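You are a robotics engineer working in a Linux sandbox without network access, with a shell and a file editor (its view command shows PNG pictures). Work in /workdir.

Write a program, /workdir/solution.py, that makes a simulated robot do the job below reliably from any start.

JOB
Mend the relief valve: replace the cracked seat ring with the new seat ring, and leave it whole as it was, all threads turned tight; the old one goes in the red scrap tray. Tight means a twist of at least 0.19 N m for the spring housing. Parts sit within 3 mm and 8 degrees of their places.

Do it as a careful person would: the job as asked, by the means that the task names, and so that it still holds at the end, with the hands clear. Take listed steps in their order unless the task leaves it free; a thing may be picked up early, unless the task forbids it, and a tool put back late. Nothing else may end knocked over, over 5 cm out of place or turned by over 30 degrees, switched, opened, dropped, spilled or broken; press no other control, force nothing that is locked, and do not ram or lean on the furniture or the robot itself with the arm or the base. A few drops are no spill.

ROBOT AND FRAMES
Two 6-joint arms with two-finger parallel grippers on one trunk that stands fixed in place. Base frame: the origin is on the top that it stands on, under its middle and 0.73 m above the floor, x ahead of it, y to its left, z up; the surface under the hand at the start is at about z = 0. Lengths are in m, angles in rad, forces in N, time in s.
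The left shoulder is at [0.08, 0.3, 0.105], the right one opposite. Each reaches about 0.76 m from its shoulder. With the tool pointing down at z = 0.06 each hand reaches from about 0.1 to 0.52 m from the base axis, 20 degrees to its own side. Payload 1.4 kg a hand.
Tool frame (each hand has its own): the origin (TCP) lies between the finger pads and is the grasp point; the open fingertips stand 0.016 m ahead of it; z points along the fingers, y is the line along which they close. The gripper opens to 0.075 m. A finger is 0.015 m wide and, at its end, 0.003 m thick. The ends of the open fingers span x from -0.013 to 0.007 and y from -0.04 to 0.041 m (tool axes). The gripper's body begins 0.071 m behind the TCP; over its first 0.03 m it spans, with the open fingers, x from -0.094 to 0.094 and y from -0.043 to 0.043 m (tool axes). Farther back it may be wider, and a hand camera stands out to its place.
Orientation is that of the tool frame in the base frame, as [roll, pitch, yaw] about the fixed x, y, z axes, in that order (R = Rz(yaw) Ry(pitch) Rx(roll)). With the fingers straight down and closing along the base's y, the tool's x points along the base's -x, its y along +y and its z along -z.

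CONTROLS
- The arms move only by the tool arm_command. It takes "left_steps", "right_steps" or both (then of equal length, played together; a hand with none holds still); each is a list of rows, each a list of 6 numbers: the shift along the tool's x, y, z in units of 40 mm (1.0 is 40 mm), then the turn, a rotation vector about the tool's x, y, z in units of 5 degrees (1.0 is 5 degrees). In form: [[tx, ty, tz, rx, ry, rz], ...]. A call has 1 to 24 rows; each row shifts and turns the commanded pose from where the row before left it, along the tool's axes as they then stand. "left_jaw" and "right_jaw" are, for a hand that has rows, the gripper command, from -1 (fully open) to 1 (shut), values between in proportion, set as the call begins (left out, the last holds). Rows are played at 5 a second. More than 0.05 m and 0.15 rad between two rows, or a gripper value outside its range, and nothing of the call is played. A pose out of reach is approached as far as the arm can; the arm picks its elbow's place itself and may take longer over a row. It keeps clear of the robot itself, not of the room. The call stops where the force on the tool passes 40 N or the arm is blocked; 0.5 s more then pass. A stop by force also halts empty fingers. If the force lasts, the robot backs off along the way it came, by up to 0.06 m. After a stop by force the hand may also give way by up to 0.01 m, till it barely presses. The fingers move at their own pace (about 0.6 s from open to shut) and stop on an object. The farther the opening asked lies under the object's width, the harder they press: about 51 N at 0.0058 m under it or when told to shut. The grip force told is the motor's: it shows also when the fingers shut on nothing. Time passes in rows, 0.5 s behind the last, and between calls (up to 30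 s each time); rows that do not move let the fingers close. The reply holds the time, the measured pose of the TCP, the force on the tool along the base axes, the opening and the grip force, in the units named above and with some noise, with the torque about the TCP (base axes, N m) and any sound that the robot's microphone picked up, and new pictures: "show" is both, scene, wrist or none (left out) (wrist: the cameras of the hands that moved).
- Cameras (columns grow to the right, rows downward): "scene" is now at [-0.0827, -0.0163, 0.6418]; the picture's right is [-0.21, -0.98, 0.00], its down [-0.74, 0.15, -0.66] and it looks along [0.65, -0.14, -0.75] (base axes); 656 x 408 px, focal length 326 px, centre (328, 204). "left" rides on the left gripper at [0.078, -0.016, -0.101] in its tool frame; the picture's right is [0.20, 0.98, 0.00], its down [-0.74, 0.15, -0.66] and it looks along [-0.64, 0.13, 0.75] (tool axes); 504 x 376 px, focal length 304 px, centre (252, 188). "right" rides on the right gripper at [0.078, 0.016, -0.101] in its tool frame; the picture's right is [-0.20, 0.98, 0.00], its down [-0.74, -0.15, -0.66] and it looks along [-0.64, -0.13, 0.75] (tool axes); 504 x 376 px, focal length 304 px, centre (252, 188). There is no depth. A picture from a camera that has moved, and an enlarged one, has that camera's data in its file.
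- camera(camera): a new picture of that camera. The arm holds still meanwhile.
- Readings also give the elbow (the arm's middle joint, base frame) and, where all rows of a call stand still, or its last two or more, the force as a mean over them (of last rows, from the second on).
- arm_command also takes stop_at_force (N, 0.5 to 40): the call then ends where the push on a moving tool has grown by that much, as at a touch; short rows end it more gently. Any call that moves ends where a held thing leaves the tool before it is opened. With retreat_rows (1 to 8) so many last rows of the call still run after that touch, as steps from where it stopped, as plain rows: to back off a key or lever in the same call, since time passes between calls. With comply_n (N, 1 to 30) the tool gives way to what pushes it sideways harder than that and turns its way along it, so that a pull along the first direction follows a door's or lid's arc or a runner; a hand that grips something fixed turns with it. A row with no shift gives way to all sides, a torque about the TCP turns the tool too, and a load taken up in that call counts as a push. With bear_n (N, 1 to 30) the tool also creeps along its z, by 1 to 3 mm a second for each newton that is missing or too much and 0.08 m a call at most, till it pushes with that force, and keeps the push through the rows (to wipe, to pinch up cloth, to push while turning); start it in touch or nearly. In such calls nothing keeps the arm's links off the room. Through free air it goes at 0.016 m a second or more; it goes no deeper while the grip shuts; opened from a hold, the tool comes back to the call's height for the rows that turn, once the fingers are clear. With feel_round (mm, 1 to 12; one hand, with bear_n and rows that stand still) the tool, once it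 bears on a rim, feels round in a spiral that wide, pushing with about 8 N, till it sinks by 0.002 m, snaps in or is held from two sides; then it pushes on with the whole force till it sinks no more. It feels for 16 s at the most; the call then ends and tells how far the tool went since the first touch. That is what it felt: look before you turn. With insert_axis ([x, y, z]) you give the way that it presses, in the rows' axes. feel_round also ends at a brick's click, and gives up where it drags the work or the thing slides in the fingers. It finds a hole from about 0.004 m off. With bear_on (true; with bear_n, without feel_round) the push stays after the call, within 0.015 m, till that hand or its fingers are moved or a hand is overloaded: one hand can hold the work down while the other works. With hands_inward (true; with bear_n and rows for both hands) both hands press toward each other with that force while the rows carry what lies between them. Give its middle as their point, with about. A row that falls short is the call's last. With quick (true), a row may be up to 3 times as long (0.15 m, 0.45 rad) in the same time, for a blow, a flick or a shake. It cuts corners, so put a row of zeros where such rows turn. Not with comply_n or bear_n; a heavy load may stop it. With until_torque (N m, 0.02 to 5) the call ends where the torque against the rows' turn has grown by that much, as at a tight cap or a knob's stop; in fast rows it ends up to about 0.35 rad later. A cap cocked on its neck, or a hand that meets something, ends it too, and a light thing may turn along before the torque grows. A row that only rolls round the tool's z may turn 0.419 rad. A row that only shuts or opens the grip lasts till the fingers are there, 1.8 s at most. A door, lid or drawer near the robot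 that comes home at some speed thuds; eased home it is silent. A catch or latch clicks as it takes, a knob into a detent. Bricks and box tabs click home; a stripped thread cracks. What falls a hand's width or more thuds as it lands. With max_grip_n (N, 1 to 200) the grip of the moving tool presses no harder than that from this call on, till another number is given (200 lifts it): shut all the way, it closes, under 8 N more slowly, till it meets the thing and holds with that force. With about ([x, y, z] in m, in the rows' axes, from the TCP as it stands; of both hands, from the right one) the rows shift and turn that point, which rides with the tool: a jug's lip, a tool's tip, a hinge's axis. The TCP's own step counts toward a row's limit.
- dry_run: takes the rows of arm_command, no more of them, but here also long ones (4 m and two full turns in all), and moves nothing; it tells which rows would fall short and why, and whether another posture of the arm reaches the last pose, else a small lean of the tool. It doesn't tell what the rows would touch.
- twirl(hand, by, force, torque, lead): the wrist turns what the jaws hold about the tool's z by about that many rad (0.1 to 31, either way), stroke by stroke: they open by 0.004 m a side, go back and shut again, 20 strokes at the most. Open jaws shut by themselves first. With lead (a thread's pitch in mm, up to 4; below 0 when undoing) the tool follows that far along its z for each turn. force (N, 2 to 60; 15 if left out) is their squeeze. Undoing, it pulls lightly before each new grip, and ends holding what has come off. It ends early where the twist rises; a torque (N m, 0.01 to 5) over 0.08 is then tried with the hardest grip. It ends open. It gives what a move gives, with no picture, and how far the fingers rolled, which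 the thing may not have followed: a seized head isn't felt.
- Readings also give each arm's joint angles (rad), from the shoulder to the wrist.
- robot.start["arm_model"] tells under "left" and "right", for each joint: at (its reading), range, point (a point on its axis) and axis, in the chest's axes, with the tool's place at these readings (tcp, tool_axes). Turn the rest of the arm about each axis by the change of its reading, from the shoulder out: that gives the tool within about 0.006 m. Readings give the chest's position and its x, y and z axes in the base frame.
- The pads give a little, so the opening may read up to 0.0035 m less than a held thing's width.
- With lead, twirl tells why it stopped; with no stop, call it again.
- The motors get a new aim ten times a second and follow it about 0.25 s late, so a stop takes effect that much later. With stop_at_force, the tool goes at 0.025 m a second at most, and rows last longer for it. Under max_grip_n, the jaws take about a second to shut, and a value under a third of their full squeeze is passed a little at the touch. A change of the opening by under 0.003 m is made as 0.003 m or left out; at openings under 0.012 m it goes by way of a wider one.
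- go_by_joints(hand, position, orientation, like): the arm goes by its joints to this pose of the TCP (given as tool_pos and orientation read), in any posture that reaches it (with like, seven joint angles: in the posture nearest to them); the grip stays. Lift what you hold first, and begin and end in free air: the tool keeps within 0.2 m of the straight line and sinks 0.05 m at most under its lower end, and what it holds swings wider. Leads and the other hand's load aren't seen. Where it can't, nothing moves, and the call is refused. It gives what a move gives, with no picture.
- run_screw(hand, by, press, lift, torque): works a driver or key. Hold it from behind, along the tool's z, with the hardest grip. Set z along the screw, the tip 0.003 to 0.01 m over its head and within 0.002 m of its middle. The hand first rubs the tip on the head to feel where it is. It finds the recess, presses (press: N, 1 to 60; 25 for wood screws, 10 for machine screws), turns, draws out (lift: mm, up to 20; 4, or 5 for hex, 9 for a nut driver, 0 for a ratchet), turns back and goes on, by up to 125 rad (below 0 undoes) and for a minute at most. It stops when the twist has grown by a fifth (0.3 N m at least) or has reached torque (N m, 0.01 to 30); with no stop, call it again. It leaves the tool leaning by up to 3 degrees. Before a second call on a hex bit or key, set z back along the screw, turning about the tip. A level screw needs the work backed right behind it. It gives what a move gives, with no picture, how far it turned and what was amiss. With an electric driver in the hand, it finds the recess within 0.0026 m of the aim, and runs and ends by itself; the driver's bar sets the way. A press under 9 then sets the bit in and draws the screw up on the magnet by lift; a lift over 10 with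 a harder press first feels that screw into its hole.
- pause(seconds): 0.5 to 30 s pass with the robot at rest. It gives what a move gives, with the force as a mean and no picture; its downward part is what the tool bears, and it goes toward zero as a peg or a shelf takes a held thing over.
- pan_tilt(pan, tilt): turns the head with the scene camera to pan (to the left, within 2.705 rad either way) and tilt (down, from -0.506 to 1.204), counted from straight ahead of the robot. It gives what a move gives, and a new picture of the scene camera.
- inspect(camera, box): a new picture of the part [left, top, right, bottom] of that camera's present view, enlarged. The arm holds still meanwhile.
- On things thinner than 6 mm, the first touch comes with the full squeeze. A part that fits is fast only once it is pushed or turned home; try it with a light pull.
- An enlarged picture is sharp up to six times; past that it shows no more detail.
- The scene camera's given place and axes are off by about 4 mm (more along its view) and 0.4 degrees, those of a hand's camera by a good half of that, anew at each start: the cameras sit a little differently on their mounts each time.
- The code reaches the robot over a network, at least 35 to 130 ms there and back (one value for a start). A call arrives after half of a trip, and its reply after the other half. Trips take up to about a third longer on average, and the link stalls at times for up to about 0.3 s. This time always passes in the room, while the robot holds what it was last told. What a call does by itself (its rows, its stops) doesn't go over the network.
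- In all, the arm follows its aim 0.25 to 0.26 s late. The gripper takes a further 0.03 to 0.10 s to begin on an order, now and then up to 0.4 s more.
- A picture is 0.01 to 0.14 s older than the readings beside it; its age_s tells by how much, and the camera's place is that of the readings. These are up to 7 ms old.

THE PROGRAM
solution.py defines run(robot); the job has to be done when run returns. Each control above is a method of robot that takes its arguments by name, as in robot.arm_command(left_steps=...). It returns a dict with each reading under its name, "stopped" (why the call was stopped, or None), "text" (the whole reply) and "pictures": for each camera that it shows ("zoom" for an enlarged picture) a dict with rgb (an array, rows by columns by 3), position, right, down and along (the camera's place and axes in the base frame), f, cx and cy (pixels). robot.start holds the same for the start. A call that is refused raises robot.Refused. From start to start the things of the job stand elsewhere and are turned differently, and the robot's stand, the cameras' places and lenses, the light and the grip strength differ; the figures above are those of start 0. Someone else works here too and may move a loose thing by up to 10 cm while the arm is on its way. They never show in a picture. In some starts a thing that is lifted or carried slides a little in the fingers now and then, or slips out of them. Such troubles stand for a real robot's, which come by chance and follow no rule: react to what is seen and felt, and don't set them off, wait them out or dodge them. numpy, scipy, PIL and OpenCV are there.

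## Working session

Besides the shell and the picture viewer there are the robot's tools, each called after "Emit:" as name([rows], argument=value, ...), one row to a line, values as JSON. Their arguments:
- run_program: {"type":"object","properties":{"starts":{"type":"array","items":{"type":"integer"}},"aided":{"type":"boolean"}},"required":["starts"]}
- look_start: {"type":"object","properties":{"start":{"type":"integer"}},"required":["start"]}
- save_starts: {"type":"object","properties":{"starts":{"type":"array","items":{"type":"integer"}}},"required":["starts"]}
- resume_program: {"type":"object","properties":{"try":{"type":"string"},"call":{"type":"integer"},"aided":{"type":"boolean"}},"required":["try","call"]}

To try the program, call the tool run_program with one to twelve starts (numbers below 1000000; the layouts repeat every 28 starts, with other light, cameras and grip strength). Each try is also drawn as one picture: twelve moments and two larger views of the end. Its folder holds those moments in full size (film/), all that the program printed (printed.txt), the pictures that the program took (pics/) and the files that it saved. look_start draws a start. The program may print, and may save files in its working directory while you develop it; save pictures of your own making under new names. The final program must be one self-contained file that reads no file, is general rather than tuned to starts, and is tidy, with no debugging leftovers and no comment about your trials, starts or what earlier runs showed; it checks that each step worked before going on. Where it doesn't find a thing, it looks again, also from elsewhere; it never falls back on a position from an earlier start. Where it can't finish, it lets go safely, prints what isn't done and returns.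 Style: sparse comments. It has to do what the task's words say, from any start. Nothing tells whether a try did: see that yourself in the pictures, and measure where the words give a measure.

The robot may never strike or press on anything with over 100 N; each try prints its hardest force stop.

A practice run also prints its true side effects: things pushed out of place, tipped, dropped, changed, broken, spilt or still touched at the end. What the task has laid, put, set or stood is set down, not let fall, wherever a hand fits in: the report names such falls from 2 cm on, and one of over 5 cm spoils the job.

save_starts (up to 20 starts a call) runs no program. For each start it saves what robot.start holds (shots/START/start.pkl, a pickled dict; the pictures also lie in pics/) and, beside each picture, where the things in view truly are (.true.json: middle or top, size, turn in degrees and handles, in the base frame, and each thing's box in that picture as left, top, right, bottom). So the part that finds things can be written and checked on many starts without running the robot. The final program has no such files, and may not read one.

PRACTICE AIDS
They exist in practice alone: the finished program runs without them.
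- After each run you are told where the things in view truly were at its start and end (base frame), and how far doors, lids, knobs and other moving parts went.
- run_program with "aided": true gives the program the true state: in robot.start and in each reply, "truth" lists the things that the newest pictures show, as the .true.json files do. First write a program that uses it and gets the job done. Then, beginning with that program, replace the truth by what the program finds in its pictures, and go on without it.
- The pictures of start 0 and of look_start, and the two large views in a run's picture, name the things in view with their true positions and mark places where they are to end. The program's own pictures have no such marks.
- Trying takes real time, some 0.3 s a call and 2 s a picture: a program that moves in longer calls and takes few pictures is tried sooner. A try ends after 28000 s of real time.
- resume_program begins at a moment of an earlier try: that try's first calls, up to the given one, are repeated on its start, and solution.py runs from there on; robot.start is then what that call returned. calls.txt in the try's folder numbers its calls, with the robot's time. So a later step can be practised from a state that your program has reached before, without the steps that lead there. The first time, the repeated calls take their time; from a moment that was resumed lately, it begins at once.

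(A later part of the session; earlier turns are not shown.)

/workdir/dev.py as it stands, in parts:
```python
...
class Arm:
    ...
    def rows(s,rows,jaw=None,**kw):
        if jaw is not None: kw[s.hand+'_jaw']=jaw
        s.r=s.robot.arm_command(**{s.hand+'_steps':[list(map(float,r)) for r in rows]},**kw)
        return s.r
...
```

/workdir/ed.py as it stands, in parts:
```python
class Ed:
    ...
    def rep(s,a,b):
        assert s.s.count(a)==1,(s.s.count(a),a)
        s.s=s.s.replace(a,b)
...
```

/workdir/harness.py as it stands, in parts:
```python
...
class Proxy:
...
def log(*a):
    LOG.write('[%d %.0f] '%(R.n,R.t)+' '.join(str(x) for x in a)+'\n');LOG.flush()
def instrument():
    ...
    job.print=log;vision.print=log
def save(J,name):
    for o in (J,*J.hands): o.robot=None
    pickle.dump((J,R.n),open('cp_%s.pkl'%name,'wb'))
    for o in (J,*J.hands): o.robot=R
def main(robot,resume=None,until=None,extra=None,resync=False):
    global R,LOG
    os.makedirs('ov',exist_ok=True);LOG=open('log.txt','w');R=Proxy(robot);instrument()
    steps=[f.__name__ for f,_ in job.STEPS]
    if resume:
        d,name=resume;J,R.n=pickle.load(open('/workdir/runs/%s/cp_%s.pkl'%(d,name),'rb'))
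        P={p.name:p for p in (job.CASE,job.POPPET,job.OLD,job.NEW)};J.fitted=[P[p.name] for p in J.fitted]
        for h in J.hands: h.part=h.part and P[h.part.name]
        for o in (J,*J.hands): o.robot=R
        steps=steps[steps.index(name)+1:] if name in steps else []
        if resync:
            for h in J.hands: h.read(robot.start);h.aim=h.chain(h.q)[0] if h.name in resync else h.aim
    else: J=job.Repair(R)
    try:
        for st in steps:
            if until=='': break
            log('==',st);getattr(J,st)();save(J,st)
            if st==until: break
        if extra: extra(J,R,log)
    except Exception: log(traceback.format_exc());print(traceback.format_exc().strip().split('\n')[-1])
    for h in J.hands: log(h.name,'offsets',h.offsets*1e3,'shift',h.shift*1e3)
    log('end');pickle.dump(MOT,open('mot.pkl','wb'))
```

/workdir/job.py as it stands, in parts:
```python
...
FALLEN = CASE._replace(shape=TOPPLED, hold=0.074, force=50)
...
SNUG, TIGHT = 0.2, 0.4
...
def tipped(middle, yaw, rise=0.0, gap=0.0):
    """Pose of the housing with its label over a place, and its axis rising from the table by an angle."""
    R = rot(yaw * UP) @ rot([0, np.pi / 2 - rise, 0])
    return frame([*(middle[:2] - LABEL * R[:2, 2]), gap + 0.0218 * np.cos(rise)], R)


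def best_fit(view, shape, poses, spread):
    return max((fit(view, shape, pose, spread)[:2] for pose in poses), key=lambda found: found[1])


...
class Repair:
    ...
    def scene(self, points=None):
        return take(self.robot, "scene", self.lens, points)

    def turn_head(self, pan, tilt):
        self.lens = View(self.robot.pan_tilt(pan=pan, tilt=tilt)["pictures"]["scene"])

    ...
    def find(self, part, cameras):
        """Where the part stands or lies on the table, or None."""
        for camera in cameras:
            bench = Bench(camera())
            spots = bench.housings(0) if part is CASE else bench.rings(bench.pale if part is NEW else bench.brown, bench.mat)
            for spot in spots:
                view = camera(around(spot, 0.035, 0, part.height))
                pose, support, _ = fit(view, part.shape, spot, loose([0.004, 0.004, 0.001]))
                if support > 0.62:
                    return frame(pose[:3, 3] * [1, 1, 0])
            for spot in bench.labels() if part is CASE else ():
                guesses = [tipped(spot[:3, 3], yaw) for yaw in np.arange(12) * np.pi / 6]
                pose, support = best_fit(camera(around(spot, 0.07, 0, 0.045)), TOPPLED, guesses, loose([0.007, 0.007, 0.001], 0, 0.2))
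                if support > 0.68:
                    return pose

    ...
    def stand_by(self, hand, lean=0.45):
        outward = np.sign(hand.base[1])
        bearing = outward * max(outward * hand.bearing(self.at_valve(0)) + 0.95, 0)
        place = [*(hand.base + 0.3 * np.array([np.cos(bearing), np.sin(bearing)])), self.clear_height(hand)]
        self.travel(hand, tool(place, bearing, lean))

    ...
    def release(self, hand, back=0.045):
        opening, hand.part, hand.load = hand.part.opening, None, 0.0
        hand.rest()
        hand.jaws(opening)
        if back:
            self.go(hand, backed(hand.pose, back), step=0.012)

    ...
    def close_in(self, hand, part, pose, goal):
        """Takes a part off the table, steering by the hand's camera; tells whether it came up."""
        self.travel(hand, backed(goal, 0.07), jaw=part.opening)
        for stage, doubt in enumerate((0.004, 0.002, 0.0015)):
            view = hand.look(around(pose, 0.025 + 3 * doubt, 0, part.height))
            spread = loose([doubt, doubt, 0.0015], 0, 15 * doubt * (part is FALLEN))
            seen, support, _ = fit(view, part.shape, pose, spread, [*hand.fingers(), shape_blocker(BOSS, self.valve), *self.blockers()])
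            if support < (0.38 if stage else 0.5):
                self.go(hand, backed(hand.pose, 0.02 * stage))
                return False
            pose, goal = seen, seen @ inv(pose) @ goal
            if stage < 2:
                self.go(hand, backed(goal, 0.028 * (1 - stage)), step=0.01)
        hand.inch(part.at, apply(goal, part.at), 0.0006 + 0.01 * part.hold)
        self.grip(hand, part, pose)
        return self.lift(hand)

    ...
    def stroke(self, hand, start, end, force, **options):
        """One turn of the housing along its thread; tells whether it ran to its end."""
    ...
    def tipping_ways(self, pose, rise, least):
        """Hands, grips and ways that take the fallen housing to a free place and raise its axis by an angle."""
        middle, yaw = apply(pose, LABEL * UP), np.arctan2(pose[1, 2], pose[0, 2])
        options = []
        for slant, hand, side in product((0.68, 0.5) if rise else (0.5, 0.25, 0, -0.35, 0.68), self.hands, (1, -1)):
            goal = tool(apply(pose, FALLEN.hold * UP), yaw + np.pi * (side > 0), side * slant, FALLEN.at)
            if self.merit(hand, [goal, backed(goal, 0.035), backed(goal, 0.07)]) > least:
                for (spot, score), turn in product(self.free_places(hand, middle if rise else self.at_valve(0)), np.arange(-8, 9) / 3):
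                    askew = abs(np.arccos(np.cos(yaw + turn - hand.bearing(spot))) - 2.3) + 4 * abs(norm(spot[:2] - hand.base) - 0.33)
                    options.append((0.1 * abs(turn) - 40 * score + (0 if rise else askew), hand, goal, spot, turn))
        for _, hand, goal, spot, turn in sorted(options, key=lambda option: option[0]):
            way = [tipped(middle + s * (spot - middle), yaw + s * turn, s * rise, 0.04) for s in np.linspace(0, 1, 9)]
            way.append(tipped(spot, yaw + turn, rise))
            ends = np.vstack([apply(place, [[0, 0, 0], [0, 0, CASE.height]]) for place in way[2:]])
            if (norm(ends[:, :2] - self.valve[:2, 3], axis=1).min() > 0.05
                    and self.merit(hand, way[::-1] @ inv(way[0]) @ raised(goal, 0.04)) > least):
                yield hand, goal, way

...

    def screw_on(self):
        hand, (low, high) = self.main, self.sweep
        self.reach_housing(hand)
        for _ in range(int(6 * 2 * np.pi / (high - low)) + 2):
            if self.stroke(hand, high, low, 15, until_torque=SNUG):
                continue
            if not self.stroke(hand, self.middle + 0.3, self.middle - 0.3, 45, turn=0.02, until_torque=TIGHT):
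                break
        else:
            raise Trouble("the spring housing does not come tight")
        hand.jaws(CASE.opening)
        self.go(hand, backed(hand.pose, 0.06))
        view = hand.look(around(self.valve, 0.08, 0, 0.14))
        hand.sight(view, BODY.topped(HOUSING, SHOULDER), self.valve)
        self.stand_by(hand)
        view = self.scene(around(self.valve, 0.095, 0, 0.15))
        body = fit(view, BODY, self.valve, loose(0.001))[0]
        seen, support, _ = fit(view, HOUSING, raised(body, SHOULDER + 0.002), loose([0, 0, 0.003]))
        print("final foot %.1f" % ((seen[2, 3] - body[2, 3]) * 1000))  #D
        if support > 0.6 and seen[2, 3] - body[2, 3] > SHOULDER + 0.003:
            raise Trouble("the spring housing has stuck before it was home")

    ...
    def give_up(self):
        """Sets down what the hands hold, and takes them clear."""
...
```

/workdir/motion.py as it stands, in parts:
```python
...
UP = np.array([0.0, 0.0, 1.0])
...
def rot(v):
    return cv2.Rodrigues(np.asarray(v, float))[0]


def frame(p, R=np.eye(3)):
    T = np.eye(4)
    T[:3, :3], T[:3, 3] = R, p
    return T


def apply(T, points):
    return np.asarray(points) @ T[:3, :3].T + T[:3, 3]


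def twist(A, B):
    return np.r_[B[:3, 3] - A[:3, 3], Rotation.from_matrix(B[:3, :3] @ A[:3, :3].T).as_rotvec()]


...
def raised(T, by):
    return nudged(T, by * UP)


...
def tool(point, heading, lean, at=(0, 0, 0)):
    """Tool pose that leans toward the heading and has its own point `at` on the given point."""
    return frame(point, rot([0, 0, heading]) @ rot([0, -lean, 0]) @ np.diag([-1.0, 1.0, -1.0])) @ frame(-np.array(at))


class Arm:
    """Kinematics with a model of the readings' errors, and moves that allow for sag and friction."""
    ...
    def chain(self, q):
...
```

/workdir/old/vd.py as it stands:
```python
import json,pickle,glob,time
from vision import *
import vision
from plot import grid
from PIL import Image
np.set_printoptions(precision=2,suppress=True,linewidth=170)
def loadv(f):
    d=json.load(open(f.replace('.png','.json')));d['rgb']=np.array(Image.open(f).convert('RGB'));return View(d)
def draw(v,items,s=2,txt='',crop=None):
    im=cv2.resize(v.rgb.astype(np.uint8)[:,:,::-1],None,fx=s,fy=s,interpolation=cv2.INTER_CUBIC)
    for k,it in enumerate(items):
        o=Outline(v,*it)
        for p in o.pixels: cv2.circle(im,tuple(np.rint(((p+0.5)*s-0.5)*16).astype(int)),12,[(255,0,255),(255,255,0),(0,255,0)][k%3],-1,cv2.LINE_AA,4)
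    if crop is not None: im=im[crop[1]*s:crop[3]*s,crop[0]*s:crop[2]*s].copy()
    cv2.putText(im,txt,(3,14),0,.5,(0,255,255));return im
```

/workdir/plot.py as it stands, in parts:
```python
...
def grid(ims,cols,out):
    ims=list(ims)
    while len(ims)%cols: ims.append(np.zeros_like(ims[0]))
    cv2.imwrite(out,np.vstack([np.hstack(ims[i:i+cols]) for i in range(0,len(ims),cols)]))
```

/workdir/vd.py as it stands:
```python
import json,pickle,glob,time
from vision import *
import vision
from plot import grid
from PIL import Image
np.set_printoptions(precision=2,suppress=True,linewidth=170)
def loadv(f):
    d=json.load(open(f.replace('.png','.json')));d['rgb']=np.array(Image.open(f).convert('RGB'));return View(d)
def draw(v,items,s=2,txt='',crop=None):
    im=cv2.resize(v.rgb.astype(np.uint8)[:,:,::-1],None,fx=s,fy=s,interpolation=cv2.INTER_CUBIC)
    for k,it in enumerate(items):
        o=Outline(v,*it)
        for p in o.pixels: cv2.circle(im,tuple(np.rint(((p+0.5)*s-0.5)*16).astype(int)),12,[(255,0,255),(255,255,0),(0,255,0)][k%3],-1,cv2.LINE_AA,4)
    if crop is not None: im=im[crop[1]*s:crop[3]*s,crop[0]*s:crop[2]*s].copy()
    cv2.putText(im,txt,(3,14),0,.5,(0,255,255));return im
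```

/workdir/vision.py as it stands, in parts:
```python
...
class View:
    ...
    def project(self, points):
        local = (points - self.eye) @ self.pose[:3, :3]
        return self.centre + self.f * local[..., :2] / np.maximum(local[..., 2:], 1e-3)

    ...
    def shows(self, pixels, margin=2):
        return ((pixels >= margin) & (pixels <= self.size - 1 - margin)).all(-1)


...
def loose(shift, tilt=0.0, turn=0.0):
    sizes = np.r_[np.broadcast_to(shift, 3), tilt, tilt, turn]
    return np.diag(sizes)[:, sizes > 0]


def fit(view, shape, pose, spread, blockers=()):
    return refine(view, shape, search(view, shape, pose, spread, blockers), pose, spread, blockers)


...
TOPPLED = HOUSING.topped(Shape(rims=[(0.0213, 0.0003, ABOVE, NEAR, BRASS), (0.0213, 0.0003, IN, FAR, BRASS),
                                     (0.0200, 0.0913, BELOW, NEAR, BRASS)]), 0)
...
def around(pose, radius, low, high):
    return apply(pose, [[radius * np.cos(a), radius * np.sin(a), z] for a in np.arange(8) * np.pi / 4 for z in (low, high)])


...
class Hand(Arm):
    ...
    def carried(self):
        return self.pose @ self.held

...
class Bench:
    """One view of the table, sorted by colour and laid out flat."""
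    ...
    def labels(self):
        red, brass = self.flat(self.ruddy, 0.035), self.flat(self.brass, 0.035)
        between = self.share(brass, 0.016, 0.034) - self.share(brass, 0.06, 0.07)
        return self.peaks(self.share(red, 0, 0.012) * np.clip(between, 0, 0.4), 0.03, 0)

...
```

```bash
cd /workdir && cp job.py old/job_v3.py && cp vision.py old/vision_v3.py && cp motion.py old/motion_v3.py && cat ed.py && python - <<'E'
from ed import Ed
with Ed('job.py') as e:
    e.rep('''    def screw_on(self):
''','''    def tighten(self, hand):
        """Turns the housing slowly and hard; tells whether it stands still under the full twist."""
        start = self.middle + 0.3
        for _ in range(3):
            if self.stroke(hand, start, start - 0.6, 45, turn=0.02, until_torque=TIGHT):
                break
            if start - self.heading < 0.12:
                return True
        return False

    def screw_on(self):
''')
    e.rep('''            if self.stroke(hand, high, low, 15, until_torque=SNUG):
                continue
            if not self.stroke(hand, self.middle + 0.3, self.middle - 0.3, 45, turn=0.02, until_torque=TIGHT):
                break
''','''            if not self.stroke(hand, high, low, 15, until_torque=SNUG) and self.tighten(hand):
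                break
''')
E
cat > t_ly2.py <<'E'
from vd import *
from job import *
ims=[]
for d,wide,zooms in (('038_start28','111_scene',('116_zoom','117_zoom')),('034_start2','278_scene',('279_zoom',)),('034_start2','288_scene',('289_zoom',))):
    b=Bench(loadv('runs/%s/pics/%s.png'%(d,wide)))
    for spot in b.labels():
      for z in zooms:
        v=loadv('runs/%s/pics/%s.png'%(d,z))
        if not v.shows(v.project(spot[:3,3]),60): continue
        for sp in (loose([0.007,0.007,0.001],0,0.2),loose([0.007,0.007,0.003],0.07,0.2),loose([0.008,0.008,0.005],0.1,0.2)):
            t=time.time()
            out=[fit(v,TOPPLED,tipped(spot[:3,3],yaw),sp) for yaw in np.arange(12)*np.pi/6]
            best=max(out,key=lambda o:o[1])
            print(d,z,spot[:3,3]*1e3,np.sort([o[1] for o in out])[::-1][:4],apply(best[0],[0,0,0.047])*1e3,best[0][:3,2],'%.1f'%(time.time()-t))
        ims.append(cv2.resize(draw(v,[(TOPPLED,best[0])]),(656,408)))
grid(ims,2,'tmp/m.png')
E
python t_ly2.py
```

```text
class Ed:
    def __init__(s,f='job.py'): s.f=f;s.s=open(f).read()
    def rep(s,a,b):
        assert s.s.count(a)==1,(s.s.count(a),a)
        s.s=s.s.replace(a,b)
    def between(s,a,b,new):
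        i=s.s.index(a);j=s.s.index(b,i);s.s=s.s[:i]+new+s.s[j:]
    def __enter__(s): return s
    def __exit__(s,t,*a):
        if t is None: open(s.f,'w').write(s.s)
038_start28 116_zoom [282.  64.   0.] [0.51 0.51 0.35 0.34] [275.96  66.77  22.93] [-0.67  0.74  0.  ] 2.3
038_start28 116_zoom [282.  64.   0.] [0.86 0.84 0.53 0.32] [275.58  65.67  25.  ] [-0.59  0.78 -0.18] 2.3
038_start28 116_zoom [282.  64.   0.] [0.9  0.89 0.38 0.29] [274.62  65.49  26.68] [-0.59  0.78 -0.19] 2.6
038_start28 117_zoom [282.  64.   0.] [0.52 0.52 0.35 0.34] [276.02  66.74  22.9 ] [-0.67  0.74  0.  ] 2.5
038_start28 117_zoom [282.  64.   0.] [0.88 0.86 0.53 0.33] [275.69  65.65  24.9 ] [-0.59  0.78 -0.18] 2.5
038_start28 117_zoom [282.  64.   0.] [0.91 0.91 0.32 0.3 ] [274.78  65.47  26.48] [-0.59  0.78 -0.19] 2.6
038_start28 116_zoom [256.  48.   0.] [0.51 0.5  0.34 0.33] [275.89  66.76  23.04] [-0.67  0.74  0.  ] 2.2
038_start28 116_zoom [256.  48.   0.] [0.95 0.86 0.53 0.36] [271.01  65.97  31.38] [-0.62  0.77 -0.12] 2.3
038_start28 116_zoom [256.  48.   0.] [0.9  0.89 0.52 0.39] [274.33  65.43  27.19] [-0.59  0.79 -0.19] 2.4
038_start28 117_zoom [256.  48.   0.] [0.52 0.52 0.35 0.33] [275.86  66.71  23.16] [-0.67  0.74  0.  ] 2.1
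038_start28 117_zoom [256.  48.   0.] [0.95 0.89 0.88 0.54] [271.1   65.96  31.27] [-0.62  0.77 -0.12] 2.1
038_start28 117_zoom [256.  48.   0.] [0.92 0.92 0.53 0.41] [274.5   65.42  26.96] [-0.59  0.78 -0.19] 2.4
034_start2 279_zoom [214.  48.   0.] [0.85 0.85 0.84 0.65] [216.4   39.87  23.51] [ 0.99 -0.12  0.  ] 2.2
034_start2 279_zoom [214.  48.   0.] [0.93 0.93 0.93 0.67] [216.83  39.86  23.35] [ 0.99 -0.12  0.03] 2.1
034_start2 279_zoom [214.  48.   0.] [0.93 0.93 0.93 0.67] [216.79  39.85  23.43] [ 0.99 -0.12  0.03] 2.0
034_start2 279_zoom [208.  18.   0.] [0.85 0.85 0.65 0.65] [216.36  39.87  23.59] [ 0.99 -0.12  0.  ] 1.8
034_start2 279_zoom [208.  18.   0.] [0.93 0.93 0.67 0.66] [216.62  39.83  23.74] [ 0.99 -0.12  0.03] 1.9
034_start2 279_zoom [208.  18.   0.] [0.93 0.93 0.67 0.66] [216.58  39.83  23.8 ] [ 0.99 -0.12  0.03] 1.9
034_start2 289_zoom [214.  48.   0.] [0.83 0.83 0.53 0.49] [216.42  38.88  23.35] [ 0.99 -0.12  0.  ] 1.7
034_start2 289_zoom [214.  48.   0.] [0.94 0.94 0.52 0.52] [216.44  38.81  23.78] [ 0.99 -0.12  0.03] 2.0
034_start2 289_zoom [214.  48.   0.] [0.94 0.94 0.94 0.52] [216.39  38.8   23.86] [ 0.99 -0.12  0.03] 2.1
034_start2 289_zoom [210.  18.   0.] [0.83 0.83 0.53 0.49] [216.42  38.87  23.35] [ 0.99 -0.12  0.  ] 2.2
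034_start2 289_zoom [210.  18.   0.] [0.94 0.94 0.54 0.53] [216.37  38.8   23.9 ] [ 0.99 -0.12  0.03] 2.3
034_start2 289_zoom [210.  18.   0.] [0.94 0.94 0.52 0.39] [216.35  38.79  23.94] [ 0.99 -0.12  0.03] 2.1
```

```bash
cd /workdir && python - <<'E'
from ed import Ed
with Ed('job.py') as e:
    e.rep('''                pose, support = best_fit(camera(around(spot, 0.07, 0, 0.045)), TOPPLED, guesses, loose([0.007, 0.007, 0.001], 0, 0.2))
''','''                view = camera(around(spot, 0.07, 0, 0.045))
                pose, support = best_fit(view, TOPPLED, guesses, loose([0.008, 0.008, 0.005], 0.1, 0.2))
''')
    e.rep('''            spread = loose([doubt, doubt, 0.0015], 0, 15 * doubt * (part is FALLEN))
''','''            spread = loose(doubt, 8 * doubt, 15 * doubt) if part is FALLEN else loose([doubt, doubt, 0.0015])
''')
    e.rep('''        options = []
        for slant, hand, side in''','''        flat, options = tipped(middle, yaw), []
        for slant, hand, side in''')
    e.rep('''            goal = tool(apply(pose, FALLEN.hold * UP), yaw + np.pi * (side > 0), side * slant, FALLEN.at)
''','''            goal = pose @ inv(flat) @ tool(apply(flat, FALLEN.hold * UP), yaw + np.pi * (side > 0), side * slant, FALLEN.at)
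''')
    e.rep("way[::-1] @ inv(way[0]) @ raised(goal, 0.04))","way[::-1] @ inv(pose) @ goal)")
with Ed('harness.py') as e:
    e.rep('''def save(J,name):''','''def droppers(plan):
    """plan: list of [step, part name, rise]; lets the part fall once when the hand has risen that far"""
    play0=motion.Arm.play;low={}
    def play(s,rows,jaw=None,**o):
        d=next((d for d in plan if s.part and d[0]==STEP[0] and d[1]==s.part.name),None)
        if not s.part: low.pop(s.name,None)
        if d is None or jaw is not None: return play0(s,rows,jaw,**o)
        z0=low.setdefault(s.name,s.pose[2,3]);T=s.pose
        for i,r in enumerate(rows):
            T=T@motion.frame(np.array(r[:3])*0.04,motion.rot(np.radians(5)*np.array(r[3:])))
            if T[2,3]-z0>d[2]:
                if not play0(s,rows[:i+1],None,**o): return False
                plan.remove(d);log('DROP',d,'at',s.carried[:3,3]*1e3)
                play0(s,[[0.]*6]*3,s.opening+0.005);play0(s,[[0.]*6]*3,0)
                s.reply['stopped']='the held thing left the tool';s.aim=s.chain(s.q)[0]
                return False
        return play0(s,rows,jaw,**o)
    motion.Arm.play=play
STEP=['']
def seed(robot): return np.random.default_rng(int(np.asarray(robot.start['pictures']['scene']['rgb'],np.int64).sum()))
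def save(J,name):''')
    e.rep("def main(robot,resume=None,until=None,extra=None,resync=False):","def main(robot,resume=None,until=None,extra=None,resync=False,drops=None):")
    e.rep("R=Proxy(robot);instrument()\n","R=Proxy(robot);instrument()\n    if drops: droppers(drops)\n")
    e.rep("log('==',st);getattr","log('==',st);STEP[0]=st;getattr")
    e.rep("    except Exception: log(traceback.format_exc());print(traceback.format_exc().strip().split('\\n')[-1])\n",
"""    except Exception as err:
        log(traceback.format_exc());print(traceback.format_exc().strip().split('\\n')[-1])
        if isinstance(err,(motion.Trouble,robot.Refused)) and STEP[0]!='prepare':
            save(J,'failed');log('== give_up');J.give_up()
            J.turn_head(*J.gaze);cv2.imwrite('end.jpg',J.scene(vision.around(J.valve,0.13,0,0.08)).rgb[:,:,::-1])
""")
E
cat > solution.py <<'E'
import sys; sys.path.insert(0,'/workdir')
import harness
def run(robot):
    g=harness.seed(robot)
    harness.main(robot,until='remove_poppet',drops=[['remove_poppet','poppet and spring',g.uniform(0.008,0.07)]])
E
```

```text
(no output)
```

Emit:
run_program(starts=[1,3,4,5,6,7,8,9])

```text
start 1: the program ran to its end; ended at 238 s after 133 calls; force stops 0; side effects: rf button is still touched; picture: runs/040_start1/film.png
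truly, at the start (base frame, m): new seat ring middle [0.235, 0.106, 0.006], turned 126.0 degrees; spring housing middle [0.33, 0.18, 0.097], turned -90.0 degrees; scrap top [0.329, -0.14, 0.004], turned -97.0 degrees; ear defenders middle [0.42, -0.31, 0.041], turned -78.0 degrees; small parts board middle [0.34, 0.4, 0.015], turned -90.0 degrees; red scrap tray middle [0.329, -0.14, 0.018], turned -97.0 degrees; relief valve leaflet middle [0.56, 0.105, 0.133], turned -101.0 degrees; hex key set middle [0.54, 0.6, 0.014], turned -80.0 degrees; spring clamp middle [0.369, 0.7, 0.012], turned -20.0 degrees
truly, at the end (base frame, m): new seat ring middle [0.235, 0.106, 0.006], turned 126.0 degrees; valve poppet middle [0.401, 0.147, 0.017], turned -101.0 degrees; valve spring middle [0.414, 0.148, 0.013], turned 87.0 degrees; spring button middle [0.358, -0.293, 0.131], turned -147.0 degrees; spring housing middle [0.349, 0.042, 0.047], turned -54.0 degrees; cracked seat ring middle [0.36, 0.137, 0.025], turned 82.0 degrees; scrap top [0.329, -0.14, 0.004], turned -97.0 degrees; ear defenders middle [0.42, -0.31, 0.041], turned -78.0 degrees; small parts board middle [0.34, 0.4, 0.015], turned -90.0 degrees; red scrap tray middle [0.329, -0.14, 0.018], turned -97.0 degrees; hex key set middle [0.54, 0.6, 0.014], turned -80.0 degrees; relief valve leaflet middle [0.56, 0.105, 0.133], turned -101.0 degrees

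start 3: the program ran to its end; ended at 242 s after 130 calls; force stops 0; side effects: rf button is still touched; picture: runs/040_start3/film.png
truly, at the start (base frame, m): new seat ring middle [0.262, 0.027, 0.006], turned 68.0 degrees; spring housing middle [0.33, 0.18, 0.097], turned -90.0 degrees; scrap top [0.372, -0.132, 0.004], turned -67.0 degrees; ear defenders middle [0.42, -0.31, 0.041], turned -78.0 degrees; small parts board middle [0.34, 0.4, 0.015], turned -90.0 degrees; red scrap tray middle [0.372, -0.132, 0.018], turned -67.0 degrees; relief valve leaflet middle [0.604, 0.085, 0.133], turned -85.0 degrees; hex key set middle [0.54, 0.6, 0.014], turned -80.0 degrees; spring clamp middle [0.369, 0.7, 0.012], turned -20.0 degrees
truly, at the end (base frame, m): new seat ring middle [0.262, 0.027, 0.006], turned 68.0 degrees; valve poppet middle [0.389, 0.13, 0.018], turned -148.0 degrees; valve spring middle [0.397, 0.126, 0.014], turned -124.0 degrees; spring button middle [0.366, -0.302, 0.137], turned -149.0 degrees; spring housing middle [0.388, 0.049, 0.047], turned -44.0 degrees; cracked seat ring middle [0.349, 0.149, 0.025], turned -101.0 degrees; scrap top [0.372, -0.132, 0.004], turned -67.0 degrees; ear defenders middle [0.42, -0.31, 0.041], turned -78.0 degrees; small parts board middle [0.34, 0.4, 0.015], turned -90.0 degrees; red scrap tray middle [0.372, -0.132, 0.018], turned -67.0 degrees; spring clamp middle [0.369, 0.7, 0.012], turned -20.0 degrees; hex key set middle [0.54, 0.6, 0.014], turned -80.0 degrees

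start 4: the program ran to its end; ended at 253 s after 132 calls; force stops 0; side effects: rf poppet is still touched; picture: runs/040_start4/film.png
truly, at the start (base frame, m): new seat ring middle [0.229, 0.007, 0.006], turned -173.0 degrees; spring housing middle [0.33, -0.02, 0.097], turned -90.0 degrees; scrap top [0.288, -0.186, 0.004], turned 7.0 degrees; small parts board middle [0.34, 0.2, 0.015], turned -90.0 degrees; red scrap tray middle [0.288, -0.186, 0.018], turned 7.0 degrees; hex key set middle [0.54, 0.4, 0.014], turned -80.0 degrees; spring clamp middle [0.369, 0.5, 0.012], turned -20.0 degrees; ear defenders middle [0.42, -0.51, 0.041], turned -78.0 degrees; relief valve leaflet middle [0.612, -0.145, 0.133], turned -94.0 degrees; air silencer middle [0.35, 0.705, 0.044], turned -90.0 degrees; wheel valve middle [0.261, 0.713, 0.045], turned -98.0 degrees
truly, at the end (base frame, m): new seat ring middle [0.229, 0.007, 0.006], turned -173.0 degrees; valve poppet middle [0.36, 0.321, 0.153], turned -32.0 degrees; spring plate middle [0.36, 0.321, 0.138], turned -32.0 degrees; valve spring middle [0.36, 0.321, 0.157], turned -32.0 degrees; spring button middle [0.359, 0.322, 0.181], turned -32.0 degrees; spring housing middle [0.45, -0.138, 0.047], turned -23.0 degrees; cracked seat ring middle [0.33, -0.02, 0.068], turned -88.0 degrees; scrap top [0.288, -0.186, 0.004], turned 7.0 degrees; small parts board middle [0.34, 0.2, 0.015], turned -90.0 degrees; ear defenders middle [0.42, -0.51, 0.041], turned -78.0 degrees; spring clamp middle [0.369, 0.5, 0.012], turned -20.0 degrees; red scrap tray middle [0.288, -0.186, 0.018], turned 7.0 degrees; hex key set middle [0.54, 0.4, 0.014], turned -80.0 degrees; relief valve leaflet middle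 [0.612, -0.145, 0.133], turned -94.0 degrees

start 5: the program ran to its end; ended at 225 s after 112 calls; force stops 0; side effects: rf poppet is still touched; picture: runs/040_start5/film.png
truly, at the start (base frame, m): new seat ring middle [0.251, -0.111, 0.006], turned 75.0 degrees; spring housing middle [0.33, -0.02, 0.097], turned -90.0 degrees; scrap top [0.317, -0.221, 0.004], turned -87.0 degrees; small parts board middle [0.34, 0.2, 0.015], turned -90.0 degrees; red scrap tray middle [0.317, -0.221, 0.018], turned -87.0 degrees; hex key set middle [0.54, 0.4, 0.014], turned -80.0 degrees; spring clamp middle [0.369, 0.5, 0.012], turned -20.0 degrees; ear defenders middle [0.42, -0.51, 0.041], turned -78.0 degrees; relief valve leaflet middle [0.549, 0.003, 0.133], turned -89.0 degrees
truly, at the end (base frame, m): new seat ring middle [0.251, -0.111, 0.006], turned 75.0 degrees; valve poppet middle [0.355, 0.326, 0.159], turned -34.0 degrees; spring plate middle [0.355, 0.326, 0.144], turned -34.0 degrees; valve spring middle [0.355, 0.326, 0.163], turned -34.0 degrees; spring button middle [0.355, 0.326, 0.186], turned -34.0 degrees; spring housing middle [0.182, -0.007, 0.047], turned 15.0 degrees; cracked seat ring middle [0.33, -0.02, 0.068], turned -90.0 degrees; scrap top [0.317, -0.221, 0.004], turned -87.0 degrees; small parts board middle [0.34, 0.2, 0.015], turned -90.0 degrees; red scrap tray middle [0.317, -0.221, 0.018], turned -87.0 degrees; ear defenders middle [0.42, -0.51, 0.041], turned -78.0 degrees; spring clamp middle [0.369, 0.5, 0.012], turned -20.0 degrees; hex key set middle [0.54, 0.4, 0.014], turned -80.0 degrees; relief valve leaflet middle [0.549, 0.003, 0.133], turned -89.0 degrees

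start 6: the program ran to its end; ended at 276 s after 149 calls; force stops 0; side effects: rf poppet is still touched; picture: runs/040_start6/film.png
truly, at the start (base frame, m): new seat ring middle [0.227, 0.238, 0.006], turned -133.0 degrees; spring housing middle [0.33, 0.18, 0.097], turned -90.0 degrees; scrap top [0.343, -0.117, 0.004], turned -64.0 degrees; ear defenders middle [0.42, -0.31, 0.041], turned -78.0 degrees; small parts board middle [0.34, 0.4, 0.015], turned -90.0 degrees; red scrap tray middle [0.343, -0.117, 0.018], turned -64.0 degrees; relief valve leaflet middle [0.592, 0.071, 0.133], turned -99.0 degrees; hex key set middle [0.54, 0.6, 0.014], turned -80.0 degrees; spring clamp middle [0.369, 0.7, 0.012], turned -20.0 degrees
truly, at the end (base frame, m): new seat ring middle [0.227, 0.238, 0.006], turned -133.0 degrees; valve poppet middle [0.361, -0.294, 0.156], turned -154.0 degrees; spring plate middle [0.361, -0.294, 0.141], turned -156.0 degrees; valve spring middle [0.361, -0.295, 0.16], turned -157.0 degrees; spring button middle [0.36, -0.295, 0.184], turned -158.0 degrees; spring housing middle [0.353, 0.042, 0.047], turned -37.0 degrees; cracked seat ring middle [0.33, 0.18, 0.068], turned -91.0 degrees; scrap top [0.343, -0.117, 0.004], turned -64.0 degrees; ear defenders middle [0.42, -0.31, 0.041], turned -78.0 degrees; small parts board middle [0.34, 0.4, 0.015], turned -90.0 degrees; red scrap tray middle [0.343, -0.117, 0.018], turned -64.0 degrees; spring clamp middle [0.369, 0.7, 0.012], turned -20.0 degrees; hex key set middle [0.54, 0.6, 0.014], turned -80.0 degrees; relief valve leaflet middle [0.592, 0.071, 0.133], turned -99.0 degrees

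start 7: the program ran to its end; ended at 411 s after 293 calls; force stops 0; side effects: none; picture: runs/040_start7/film.png
truly, at the start (base frame, m): new seat ring middle [0.325, -0.016, 0.006], turned 150.0 degrees; spring housing middle [0.33, 0.18, 0.097], turned -90.0 degrees; scrap top [0.283, -0.127, 0.004], turned -95.0 degrees; ear defenders middle [0.42, -0.31, 0.041], turned -78.0 degrees; small parts board middle [0.34, 0.4, 0.015], turned -90.0 degrees; red scrap tray middle [0.283, -0.127, 0.018], turned -95.0 degrees; relief valve leaflet middle [0.581, 0.047, 0.133], turned -80.0 degrees; hex key set middle [0.54, 0.6, 0.014], turned -80.0 degrees; spring clamp middle [0.369, 0.7, 0.012], turned -20.0 degrees
truly, at the end (base frame, m): new seat ring middle [0.325, -0.016, 0.006], turned 150.0 degrees; valve poppet middle [0.38, 0.128, 0.019], turned -157.0 degrees; spring plate middle [0.371, 0.139, 0.024], turned -157.0 degrees; valve spring middle [0.392, 0.118, 0.016], turned -154.0 degrees; spring button middle [0.446, 0.015, 0.009], turned 56.0 degrees; spring housing middle [0.186, 0.051, 0.047], turned -77.0 degrees; cracked seat ring middle [0.33, 0.18, 0.068], turned -93.0 degrees; scrap top [0.283, -0.127, 0.004], turned -95.0 degrees; ear defenders middle [0.42, -0.31, 0.041], turned -78.0 degrees; small parts board middle [0.34, 0.4, 0.015], turned -90.0 degrees; red scrap tray middle [0.283, -0.127, 0.018], turned -95.0 degrees; spring clamp middle [0.369, 0.7, 0.012], turned -20.0 degrees; hex key set middle [0.54, 0.6, 0.014], turned -80.0 degrees; relief valve leaflet middle [0.581, 0.047, 0.133], turned -80.0 degrees
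motion.Trouble: the poppet and spring cannot be got hold of
[ WARN:0@575.101] global loadsave.cpp:1063 imwrite_ Unsupported depth image for selected encoder is fallbacked to CV_8U.

start 8: the program ran to its end; ended at 216 s after 108 calls; force stops 0; side effects: rf poppet is still touched; picture: runs/040_start8/film.png
truly, at the start (base frame, m): new seat ring middle [0.424, 0.066, 0.006], turned 86.0 degrees; spring housing middle [0.33, -0.02, 0.097], turned -90.0 degrees; scrap top [0.373, -0.186, 0.004], turned 0.0 degrees; small parts board middle [0.34, 0.2, 0.015], turned -90.0 degrees; red scrap tray middle [0.373, -0.186, 0.018], turned 0.0 degrees; hex key set middle [0.54, 0.4, 0.014], turned -80.0 degrees; spring clamp middle [0.369, 0.5, 0.012], turned -20.0 degrees; ear defenders middle [0.42, -0.51, 0.041], turned -78.0 degrees; relief valve leaflet middle [0.573, 0.107, 0.133], turned -90.0 degrees; air silencer middle [0.35, 0.705, 0.044], turned -90.0 degrees; wheel valve middle [0.261, 0.713, 0.045], turned -98.0 degrees
truly, at the end (base frame, m): new seat ring middle [0.424, 0.066, 0.006], turned 86.0 degrees; valve poppet middle [0.37, 0.321, 0.16], turned -33.0 degrees; spring plate middle [0.37, 0.32, 0.145], turned -33.0 degrees; valve spring middle [0.37, 0.32, 0.164], turned -33.0 degrees; spring button middle [0.37, 0.32, 0.187], turned -33.0 degrees; spring housing middle [0.188, -0.019, 0.047], turned 21.0 degrees; cracked seat ring middle [0.33, -0.02, 0.068], turned -89.0 degrees; scrap top [0.373, -0.186, 0.004], turned 0.0 degrees; small parts board middle [0.34, 0.2, 0.015], turned -90.0 degrees; red scrap tray middle [0.373, -0.186, 0.018], turned 0.0 degrees; ear defenders middle [0.42, -0.51, 0.041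], turned -78.0 degrees; spring clamp middle [0.369, 0.5, 0.012], turned -20.0 degrees; hex key set middle [0.54, 0.4, 0.014], turned -80.0 degrees; relief valve leaflet middle [0.573, 0.107, 0.133], turned -90.0 degrees

start 9: the program ran to its end; ended at 394 s after 286 calls; force stops 0; side effects: none; picture: runs/040_start9/film.png
truly, at the start (base frame, m): new seat ring middle [0.447, 0.033, 0.006], turned 123.0 degrees; spring housing middle [0.33, -0.02, 0.097], turned -90.0 degrees; scrap top [0.244, -0.226, 0.004], turned -127.0 degrees; small parts board middle [0.34, 0.2, 0.015], turned -90.0 degrees; red scrap tray middle [0.244, -0.226, 0.018], turned -127.0 degrees; hex key set middle [0.54, 0.4, 0.014], turned -80.0 degrees; spring clamp middle [0.369, 0.5, 0.012], turned -20.0 degrees; ear defenders middle [0.42, -0.51, 0.041], turned -78.0 degrees; relief valve leaflet middle [0.591, -0.034, 0.133], turned -86.0 degrees
truly, at the end (base frame, m): new seat ring middle [0.447, 0.033, 0.006], turned 123.0 degrees; valve poppet middle [0.394, 0.13, 0.05], turned -68.0 degrees; spring plate middle [0.394, 0.13, 0.035], turned -67.0 degrees; valve spring middle [0.393, 0.13, 0.054], turned -67.0 degrees; spring button middle [0.311, 0.131, 0.027], turned -54.0 degrees; spring housing middle [0.393, -0.148, 0.047], turned -19.0 degrees; cracked seat ring middle [0.33, -0.02, 0.068], turned -92.0 degrees; scrap top [0.244, -0.226, 0.004], turned -127.0 degrees; small parts board middle [0.34, 0.2, 0.015], turned -90.0 degrees; ear defenders middle [0.42, -0.51, 0.041], turned -78.0 degrees; red scrap tray middle [0.244, -0.226, 0.018], turned -127.0 degrees; spring clamp middle [0.369, 0.5, 0.012], turned -20.0 degrees; hex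 key set middle [0.54, 0.4, 0.014], turned -80.0 degrees; relief valve leaflet middle [0.591, -0.034, 0.133], turned -86.0 degrees
motion.Trouble: the poppet and spring cannot be got hold of
[ WARN:0@498.143] global loadsave.cpp:1063 imwrite_ Unsupported depth image for selected encoder is fallbacked to CV_8U.
```

```bash
cd /workdir && for s in 1 3 4 5 6 7 8 9; do echo "## $s"; sed -n '/DROP/,$p' runs/040_start$s/log.txt | grep -av 'offsets\|choose\|^  \|sight_boss' | cut -c1-150 | head -9; done; python - <<'E'
import cv2,numpy as np,glob
ims=[]
for s in (1,3,7,9):
    f=sorted(glob.glob('runs/040_start%d/film/*'%s))
    print(f[-3:])
    im=cv2.imread(f[-1]) if s<5 else cv2.imread('runs/040_start%d/end.jpg'%s)
    ims.append(cv2.resize(im,(656,408)))
cv2.imwrite('tmp/m.png',np.vstack([np.hstack(ims[:2]),np.hstack(ims[2:])]))
E
```

```text
## 1
[123 223] DROP ['remove_poppet', 'poppet and spring', 0.05522854719589024] at [339.72 181.23 130.93]
[127 228]   fit022 see_held sup 0.23 [ 0.6  1.1  1.6  0.4 -1.7  0. ]
[127 228]   fit023 see_held sup 0.41 [  0.2   0.2  -7.8  45.1 -24.5  -0.6]
[127 228] held [ 0.69 -0.32  7.34] axis [-0.57  0.03 -0.82] op 25.1
[130 231]   fit024 see_held sup 0.22 [-0.6 -1.2 -1.2  4.4  0.  -0. ]
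[130 231]   fit025 see_held sup 0.37 [  1.1   5.  -14.3 -36.2  22.3   0.6]
[130 231] held [ 0.69 -0.32  7.34] axis [-0.57  0.03 -0.82] op 25.1
[133 238]   fit026 see_held sup 0.17 [ -0.4   0.2  -2.6  -1.6 -11.4  -0.1]
[133 238]   fit027 see_held sup 0.29 [  1.4  -0.8  -8.    0.1 -13.5  -0.1]
## 3
[120 227] DROP ['remove_poppet', 'poppet and spring', 0.05366287550493383] at [332.77 186.31 130.79]
[124 232]   fit021 see_held sup 0.23 [-0.   1.1  3.8 -1.2  0.9  0. ]
[124 232]   fit022 see_held sup 0.53 [  1.6   4.5  -8.2  41.5 -25.6  -0.2]
[124 232] held [ 4.54 -0.53 24.97] axis [-0.51  0.01 -0.86] op 25.2
[127 235]   fit023 see_held sup 0.27 [ 0.4  2.   0.3 -8.8  0.3 -0.2]
[127 235]   fit024 see_held sup 0.41 [   1.1    6.2  -11.4  356.2 -197.    -3.2]
[127 235] held [ 4.54 -0.53 24.97] axis [-0.51  0.01 -0.86] op 25.2
[130 242]   fit025 see_held sup 0.39 [  2.1   0.2   0.8  -1.1 -10.4  -0.1]
[130 242]   fit026 see_held sup 0.36 [ 4.9 -0.   6.9  1.4 24.3  0.1]
## 4
[102 221] DROP ['remove_poppet', 'poppet and spring', 0.018685940620678868] at [334.08 -18.47  80.25]
[106 226]   fit020 see_held sup 0.49 [  0.5   0.1  -1.1  -9.8 -10.2   0. ]
[106 226]   fit021 see_held sup 0.84 [-1.5  2.2 -5.4 25.3 10.5 -0.1]
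[106 226] held [ 8.25 -0.09 17.62] axis [-0.58  0.   -0.81] op 26.8
[106 226] lift risen -0.1 slid [ 9.28  0.21  9.34 -6.67 24.9   4.16] op 26.8
[128 246]   fit025 see_held sup 0.90 [ 0.3  0.8  0.  -1.   0.7 -0. ]
[128 246] held [ 2.67 -0.08 10.84] axis [-0.58  0.01 -0.82] op 26.9
[130 248]   fit026 see_held sup 0.90 [-0.3  0.5  0.   3.8  2.2  0. ]
[130 248] held [ 2.81 -0.05 10.6 ] axis [-0.58  0.01 -0.82] op 26.9
## 5
## 6
[118 230] DROP ['remove_poppet', 'poppet and spring', 0.033732096672786295] at [331.67 177.8  112.5 ]
[122 235]   fit021 see_held sup 0.37 [-0.6 -0.2 -1.7 -7.   0.1  0. ]
[122 235]   fit022 see_held sup 0.37 [  2.1   6.2   3.8  23.4 -16.3  -0. ]
[122 235] held [ 0.75 -0.53  9.94] axis [-0.57  0.01 -0.82] op 25.1
[125 238]   fit023 see_held sup 0.37 [-0.4  0.3 -1.6 -3.  -2.6 -0.1]
[125 238]   fit024 see_held sup 0.39 [  2.4   6.1   5.6  77.3 -46.4  -0.1]
[125 238] held [ 0.75 -0.53  9.94] axis [-0.57  0.01 -0.82] op 25.1
[126 241] the poppet has slid back onto its seat
[144 266]   fit028 see_held sup 0.82 [-0.6  0.5  0.2 -5.4  2.6  0. ]
## 7
[123 232] DROP ['remove_poppet', 'poppet and spring', 0.0333670776410976] at [336.63 182.49 112.34]
[127 237]   fit021 see_held sup 0.47 [-0.4 -0.9 -2.5 17.7 -7.4 -0. ]
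[127 237]   fit022 see_held sup 0.50 [  3.    7.6  -8.3 -82.   43.4   0.5]
[127 237] held [1.52 0.11 7.98] axis [-0.56  0.   -0.83] op 25.1
[130 240]   fit023 see_held sup 0.47 [-0.4 -1.  -2.3 17.6 -7.4 -0. ]
[130 240]   fit024 see_held sup 0.52 [ -0.2   3.5  -9.7  21.8 -17.9  -0.3]
[130 240] held [1.52 0.11 7.98] axis [-0.56  0.   -0.83] op 25.1
[131 242] the poppet has slid back onto its seat
[223 341]   STOP arm_command stopped in row 3 (right hand): the held thing left the tool; the commanded pose is now the measured one
## 8
## 9
[112 223] DROP ['remove_poppet', 'poppet and spring', 0.0621699053840962] at [387.51 138.91 131.79]
[113 224]   SOUND heard: thud
[115 228] the poppet and spring slipped out of the fingers
[277 384] Traceback (most recent call last):
motion.Trouble: the poppet and spring cannot be got hold of

[277 384] == give_up
[286 394] end
['runs/040_start1/film/09_173s.png', 'runs/040_start1/film/10_204s.png', 'runs/040_start1/film/11_238s.png']
['runs/040_start3/film/09_176s.png', 'runs/040_start3/film/10_207s.png', 'runs/040_start3/film/11_242s.png']
['runs/040_start7/film/09_325s.png', 'runs/040_start7/film/10_381s.png', 'runs/040_start7/film/11_411s.png']
['runs/040_start9/film/09_294s.png', 'runs/040_start9/film/10_346s.png', 'runs/040_start9/film/11_394s.png']
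```

View /workdir/tmp/m.png

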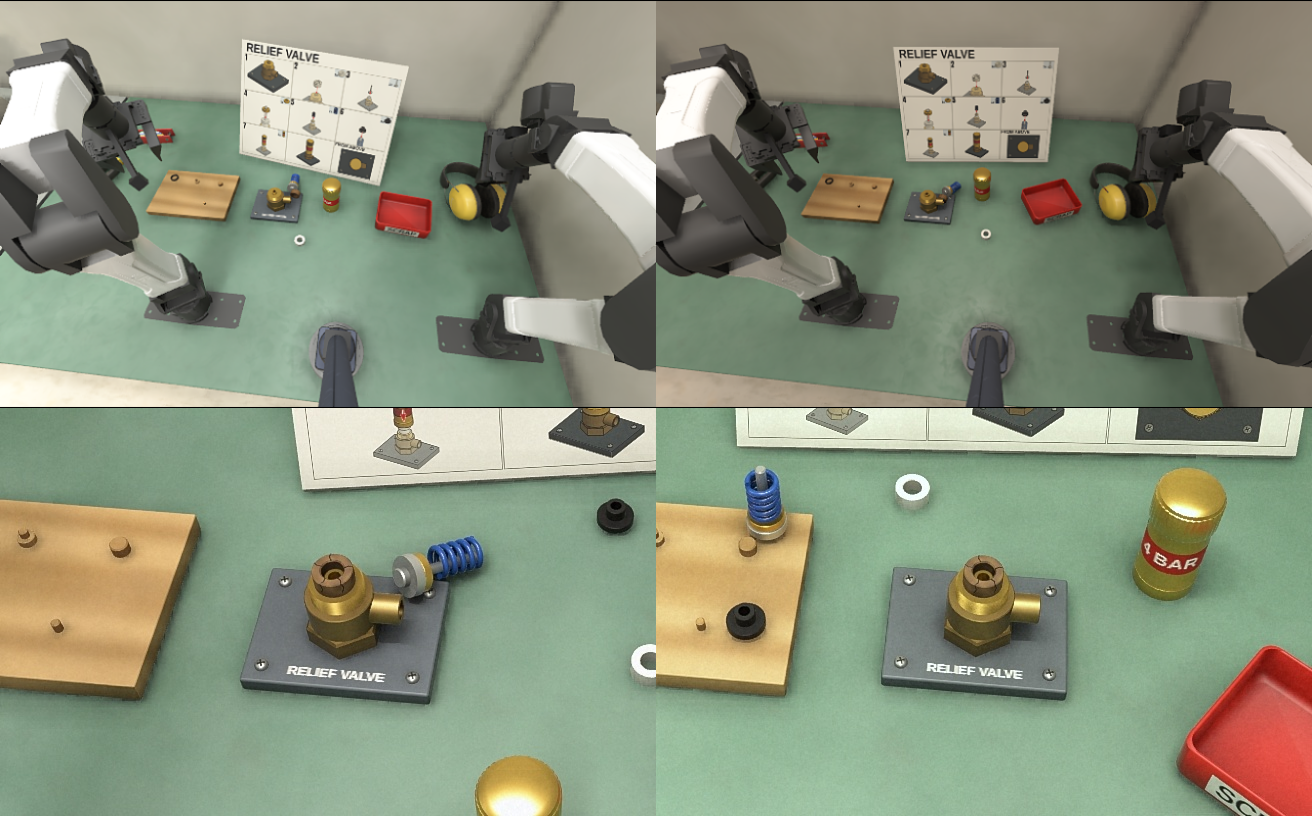

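```bash
cd /workdir && python - <<'E'
from ed import Ed
with Ed('harness.py') as e:
    e.rep("log('==',st);STEP[0]=st;getattr(J,st)();save(J,st)\n","""log('==',st);STEP[0]=st
            try: getattr(J,st)()
            except motion.Trouble as err:
                if st not in tolerate: raise
                log('TOLERATED',err);print(st,err);snap(J,st)
                if J.main.part: J.release(J.main,0)
                J.stand_by(J.main)
            save(J,st)
""")
    e.rep("resync=False,drops=None):","resync=False,drops=None,tolerate=()):")
    e.rep("            J.turn_head(*J.gaze);cv2.imwrite('end.jpg',J.scene(vision.around(J.valve,0.13,0,0.08)).rgb[:,:,::-1])\n","            snap(J,'end')\n")
    e.rep("STEP=['']\n","STEP=['']\ndef snap(J,name): J.turn_head(*J.gaze);cv2.imwrite(name+'.jpg',J.scene(vision.around(J.valve,0.16,0,0.08)).rgb[:,:,::-1].astype(np.uint8))\n")
E
cat > solution.py <<'E'
import sys; sys.path.insert(0,'/workdir')
import harness
def run(robot):
    g=harness.seed(robot)
    harness.main(robot,until='fit_new_ring',tolerate=['scrap_old_ring'],drops=[['scrap_old_ring','cracked seat ring',g.uniform(0.015,0.06)],['fit_new_ring','new seat ring',g.uniform(0.02,0.115)]])
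E
grep -a -A12 "== remove_poppet" runs/038_start89/log.txt | cut -c1-160; grep -a -A14 "== fit_housing" runs/038_start57/log.txt | cut -c1-160|tail -6
```

```text
[95 206] == remove_poppet
[96 207] choose [ 0.33 -0.01  0.07] swing 0.00 lean 0.60 merit 3.0
[99 212]   fit016 sight_boss.s sup 0.91 [-1.2 -1.6 -0.8 -0.1 10.3  3.3]
[101 213]   fit017 sight_boss.s sup 0.92 [-1.  -0.9  0.7 -1.4  1.4 -0.6]
[106 219]   fit018 sight_boss.s sup 0.91 [-0.   0.1  0.2  1.1 -0.3 -0.7]
[107 219]   fit019 see_held sup 0.89 [  0.3   0.6   0.4 -21.8  -2.8  -0.3]
[107 219] held [ 0.01 -0.38  8.  ] axis [-0.55  0.02 -0.84] op 26.8
[109 222]   fit020 see_held sup 0.57 [ 0.8 -1.9 -2.5  2.7 -2.3  0.1]
[109 222]   fit021 see_held sup 0.87 [-1.3  2.  -6.8 60.5 32.  -0.1]
[109 222] held [10.09 -0.38 18.69] axis [-0.6   0.01 -0.8 ] op 26.8
[109 222] lift risen 1.6 slid [ 10.07   0.    10.69 -12.17  65.9    8.35] op 26.8
[114 227] choose [ 0.33 -0.01  0.07] swing 0.00 lean 0.60 merit 3.0
[118 230]   fit022 sight_boss.s sup 0.91 [ 1.1  1.2 -0.5  1.8  0.3  3.5]
[228 334]   fit058 see_held sup 0.86 [-7.5  7.4 -8.2 15.5 19.4 -0. ]
[228 334] held [46.98  0.05 82.99] axis [-0.44  0.   -0.9 ] op 43.2
[228 334] lift risen 0.7 slid [16.2   0.1  10.38  0.88 24.13  1.32] op 43.2
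[236 343]   fit059 find sup 0.97 [0.6 0.7 1.  0.  0.  0. ]
[238 345] choose [0.34 0.05 0.  ] swing 0.00 lean 0.45 merit 3.0
[241 350]   fit060 close_in sup 0.91 [ 0.5 -1.6  0.8  0.   0.   0. ]
```

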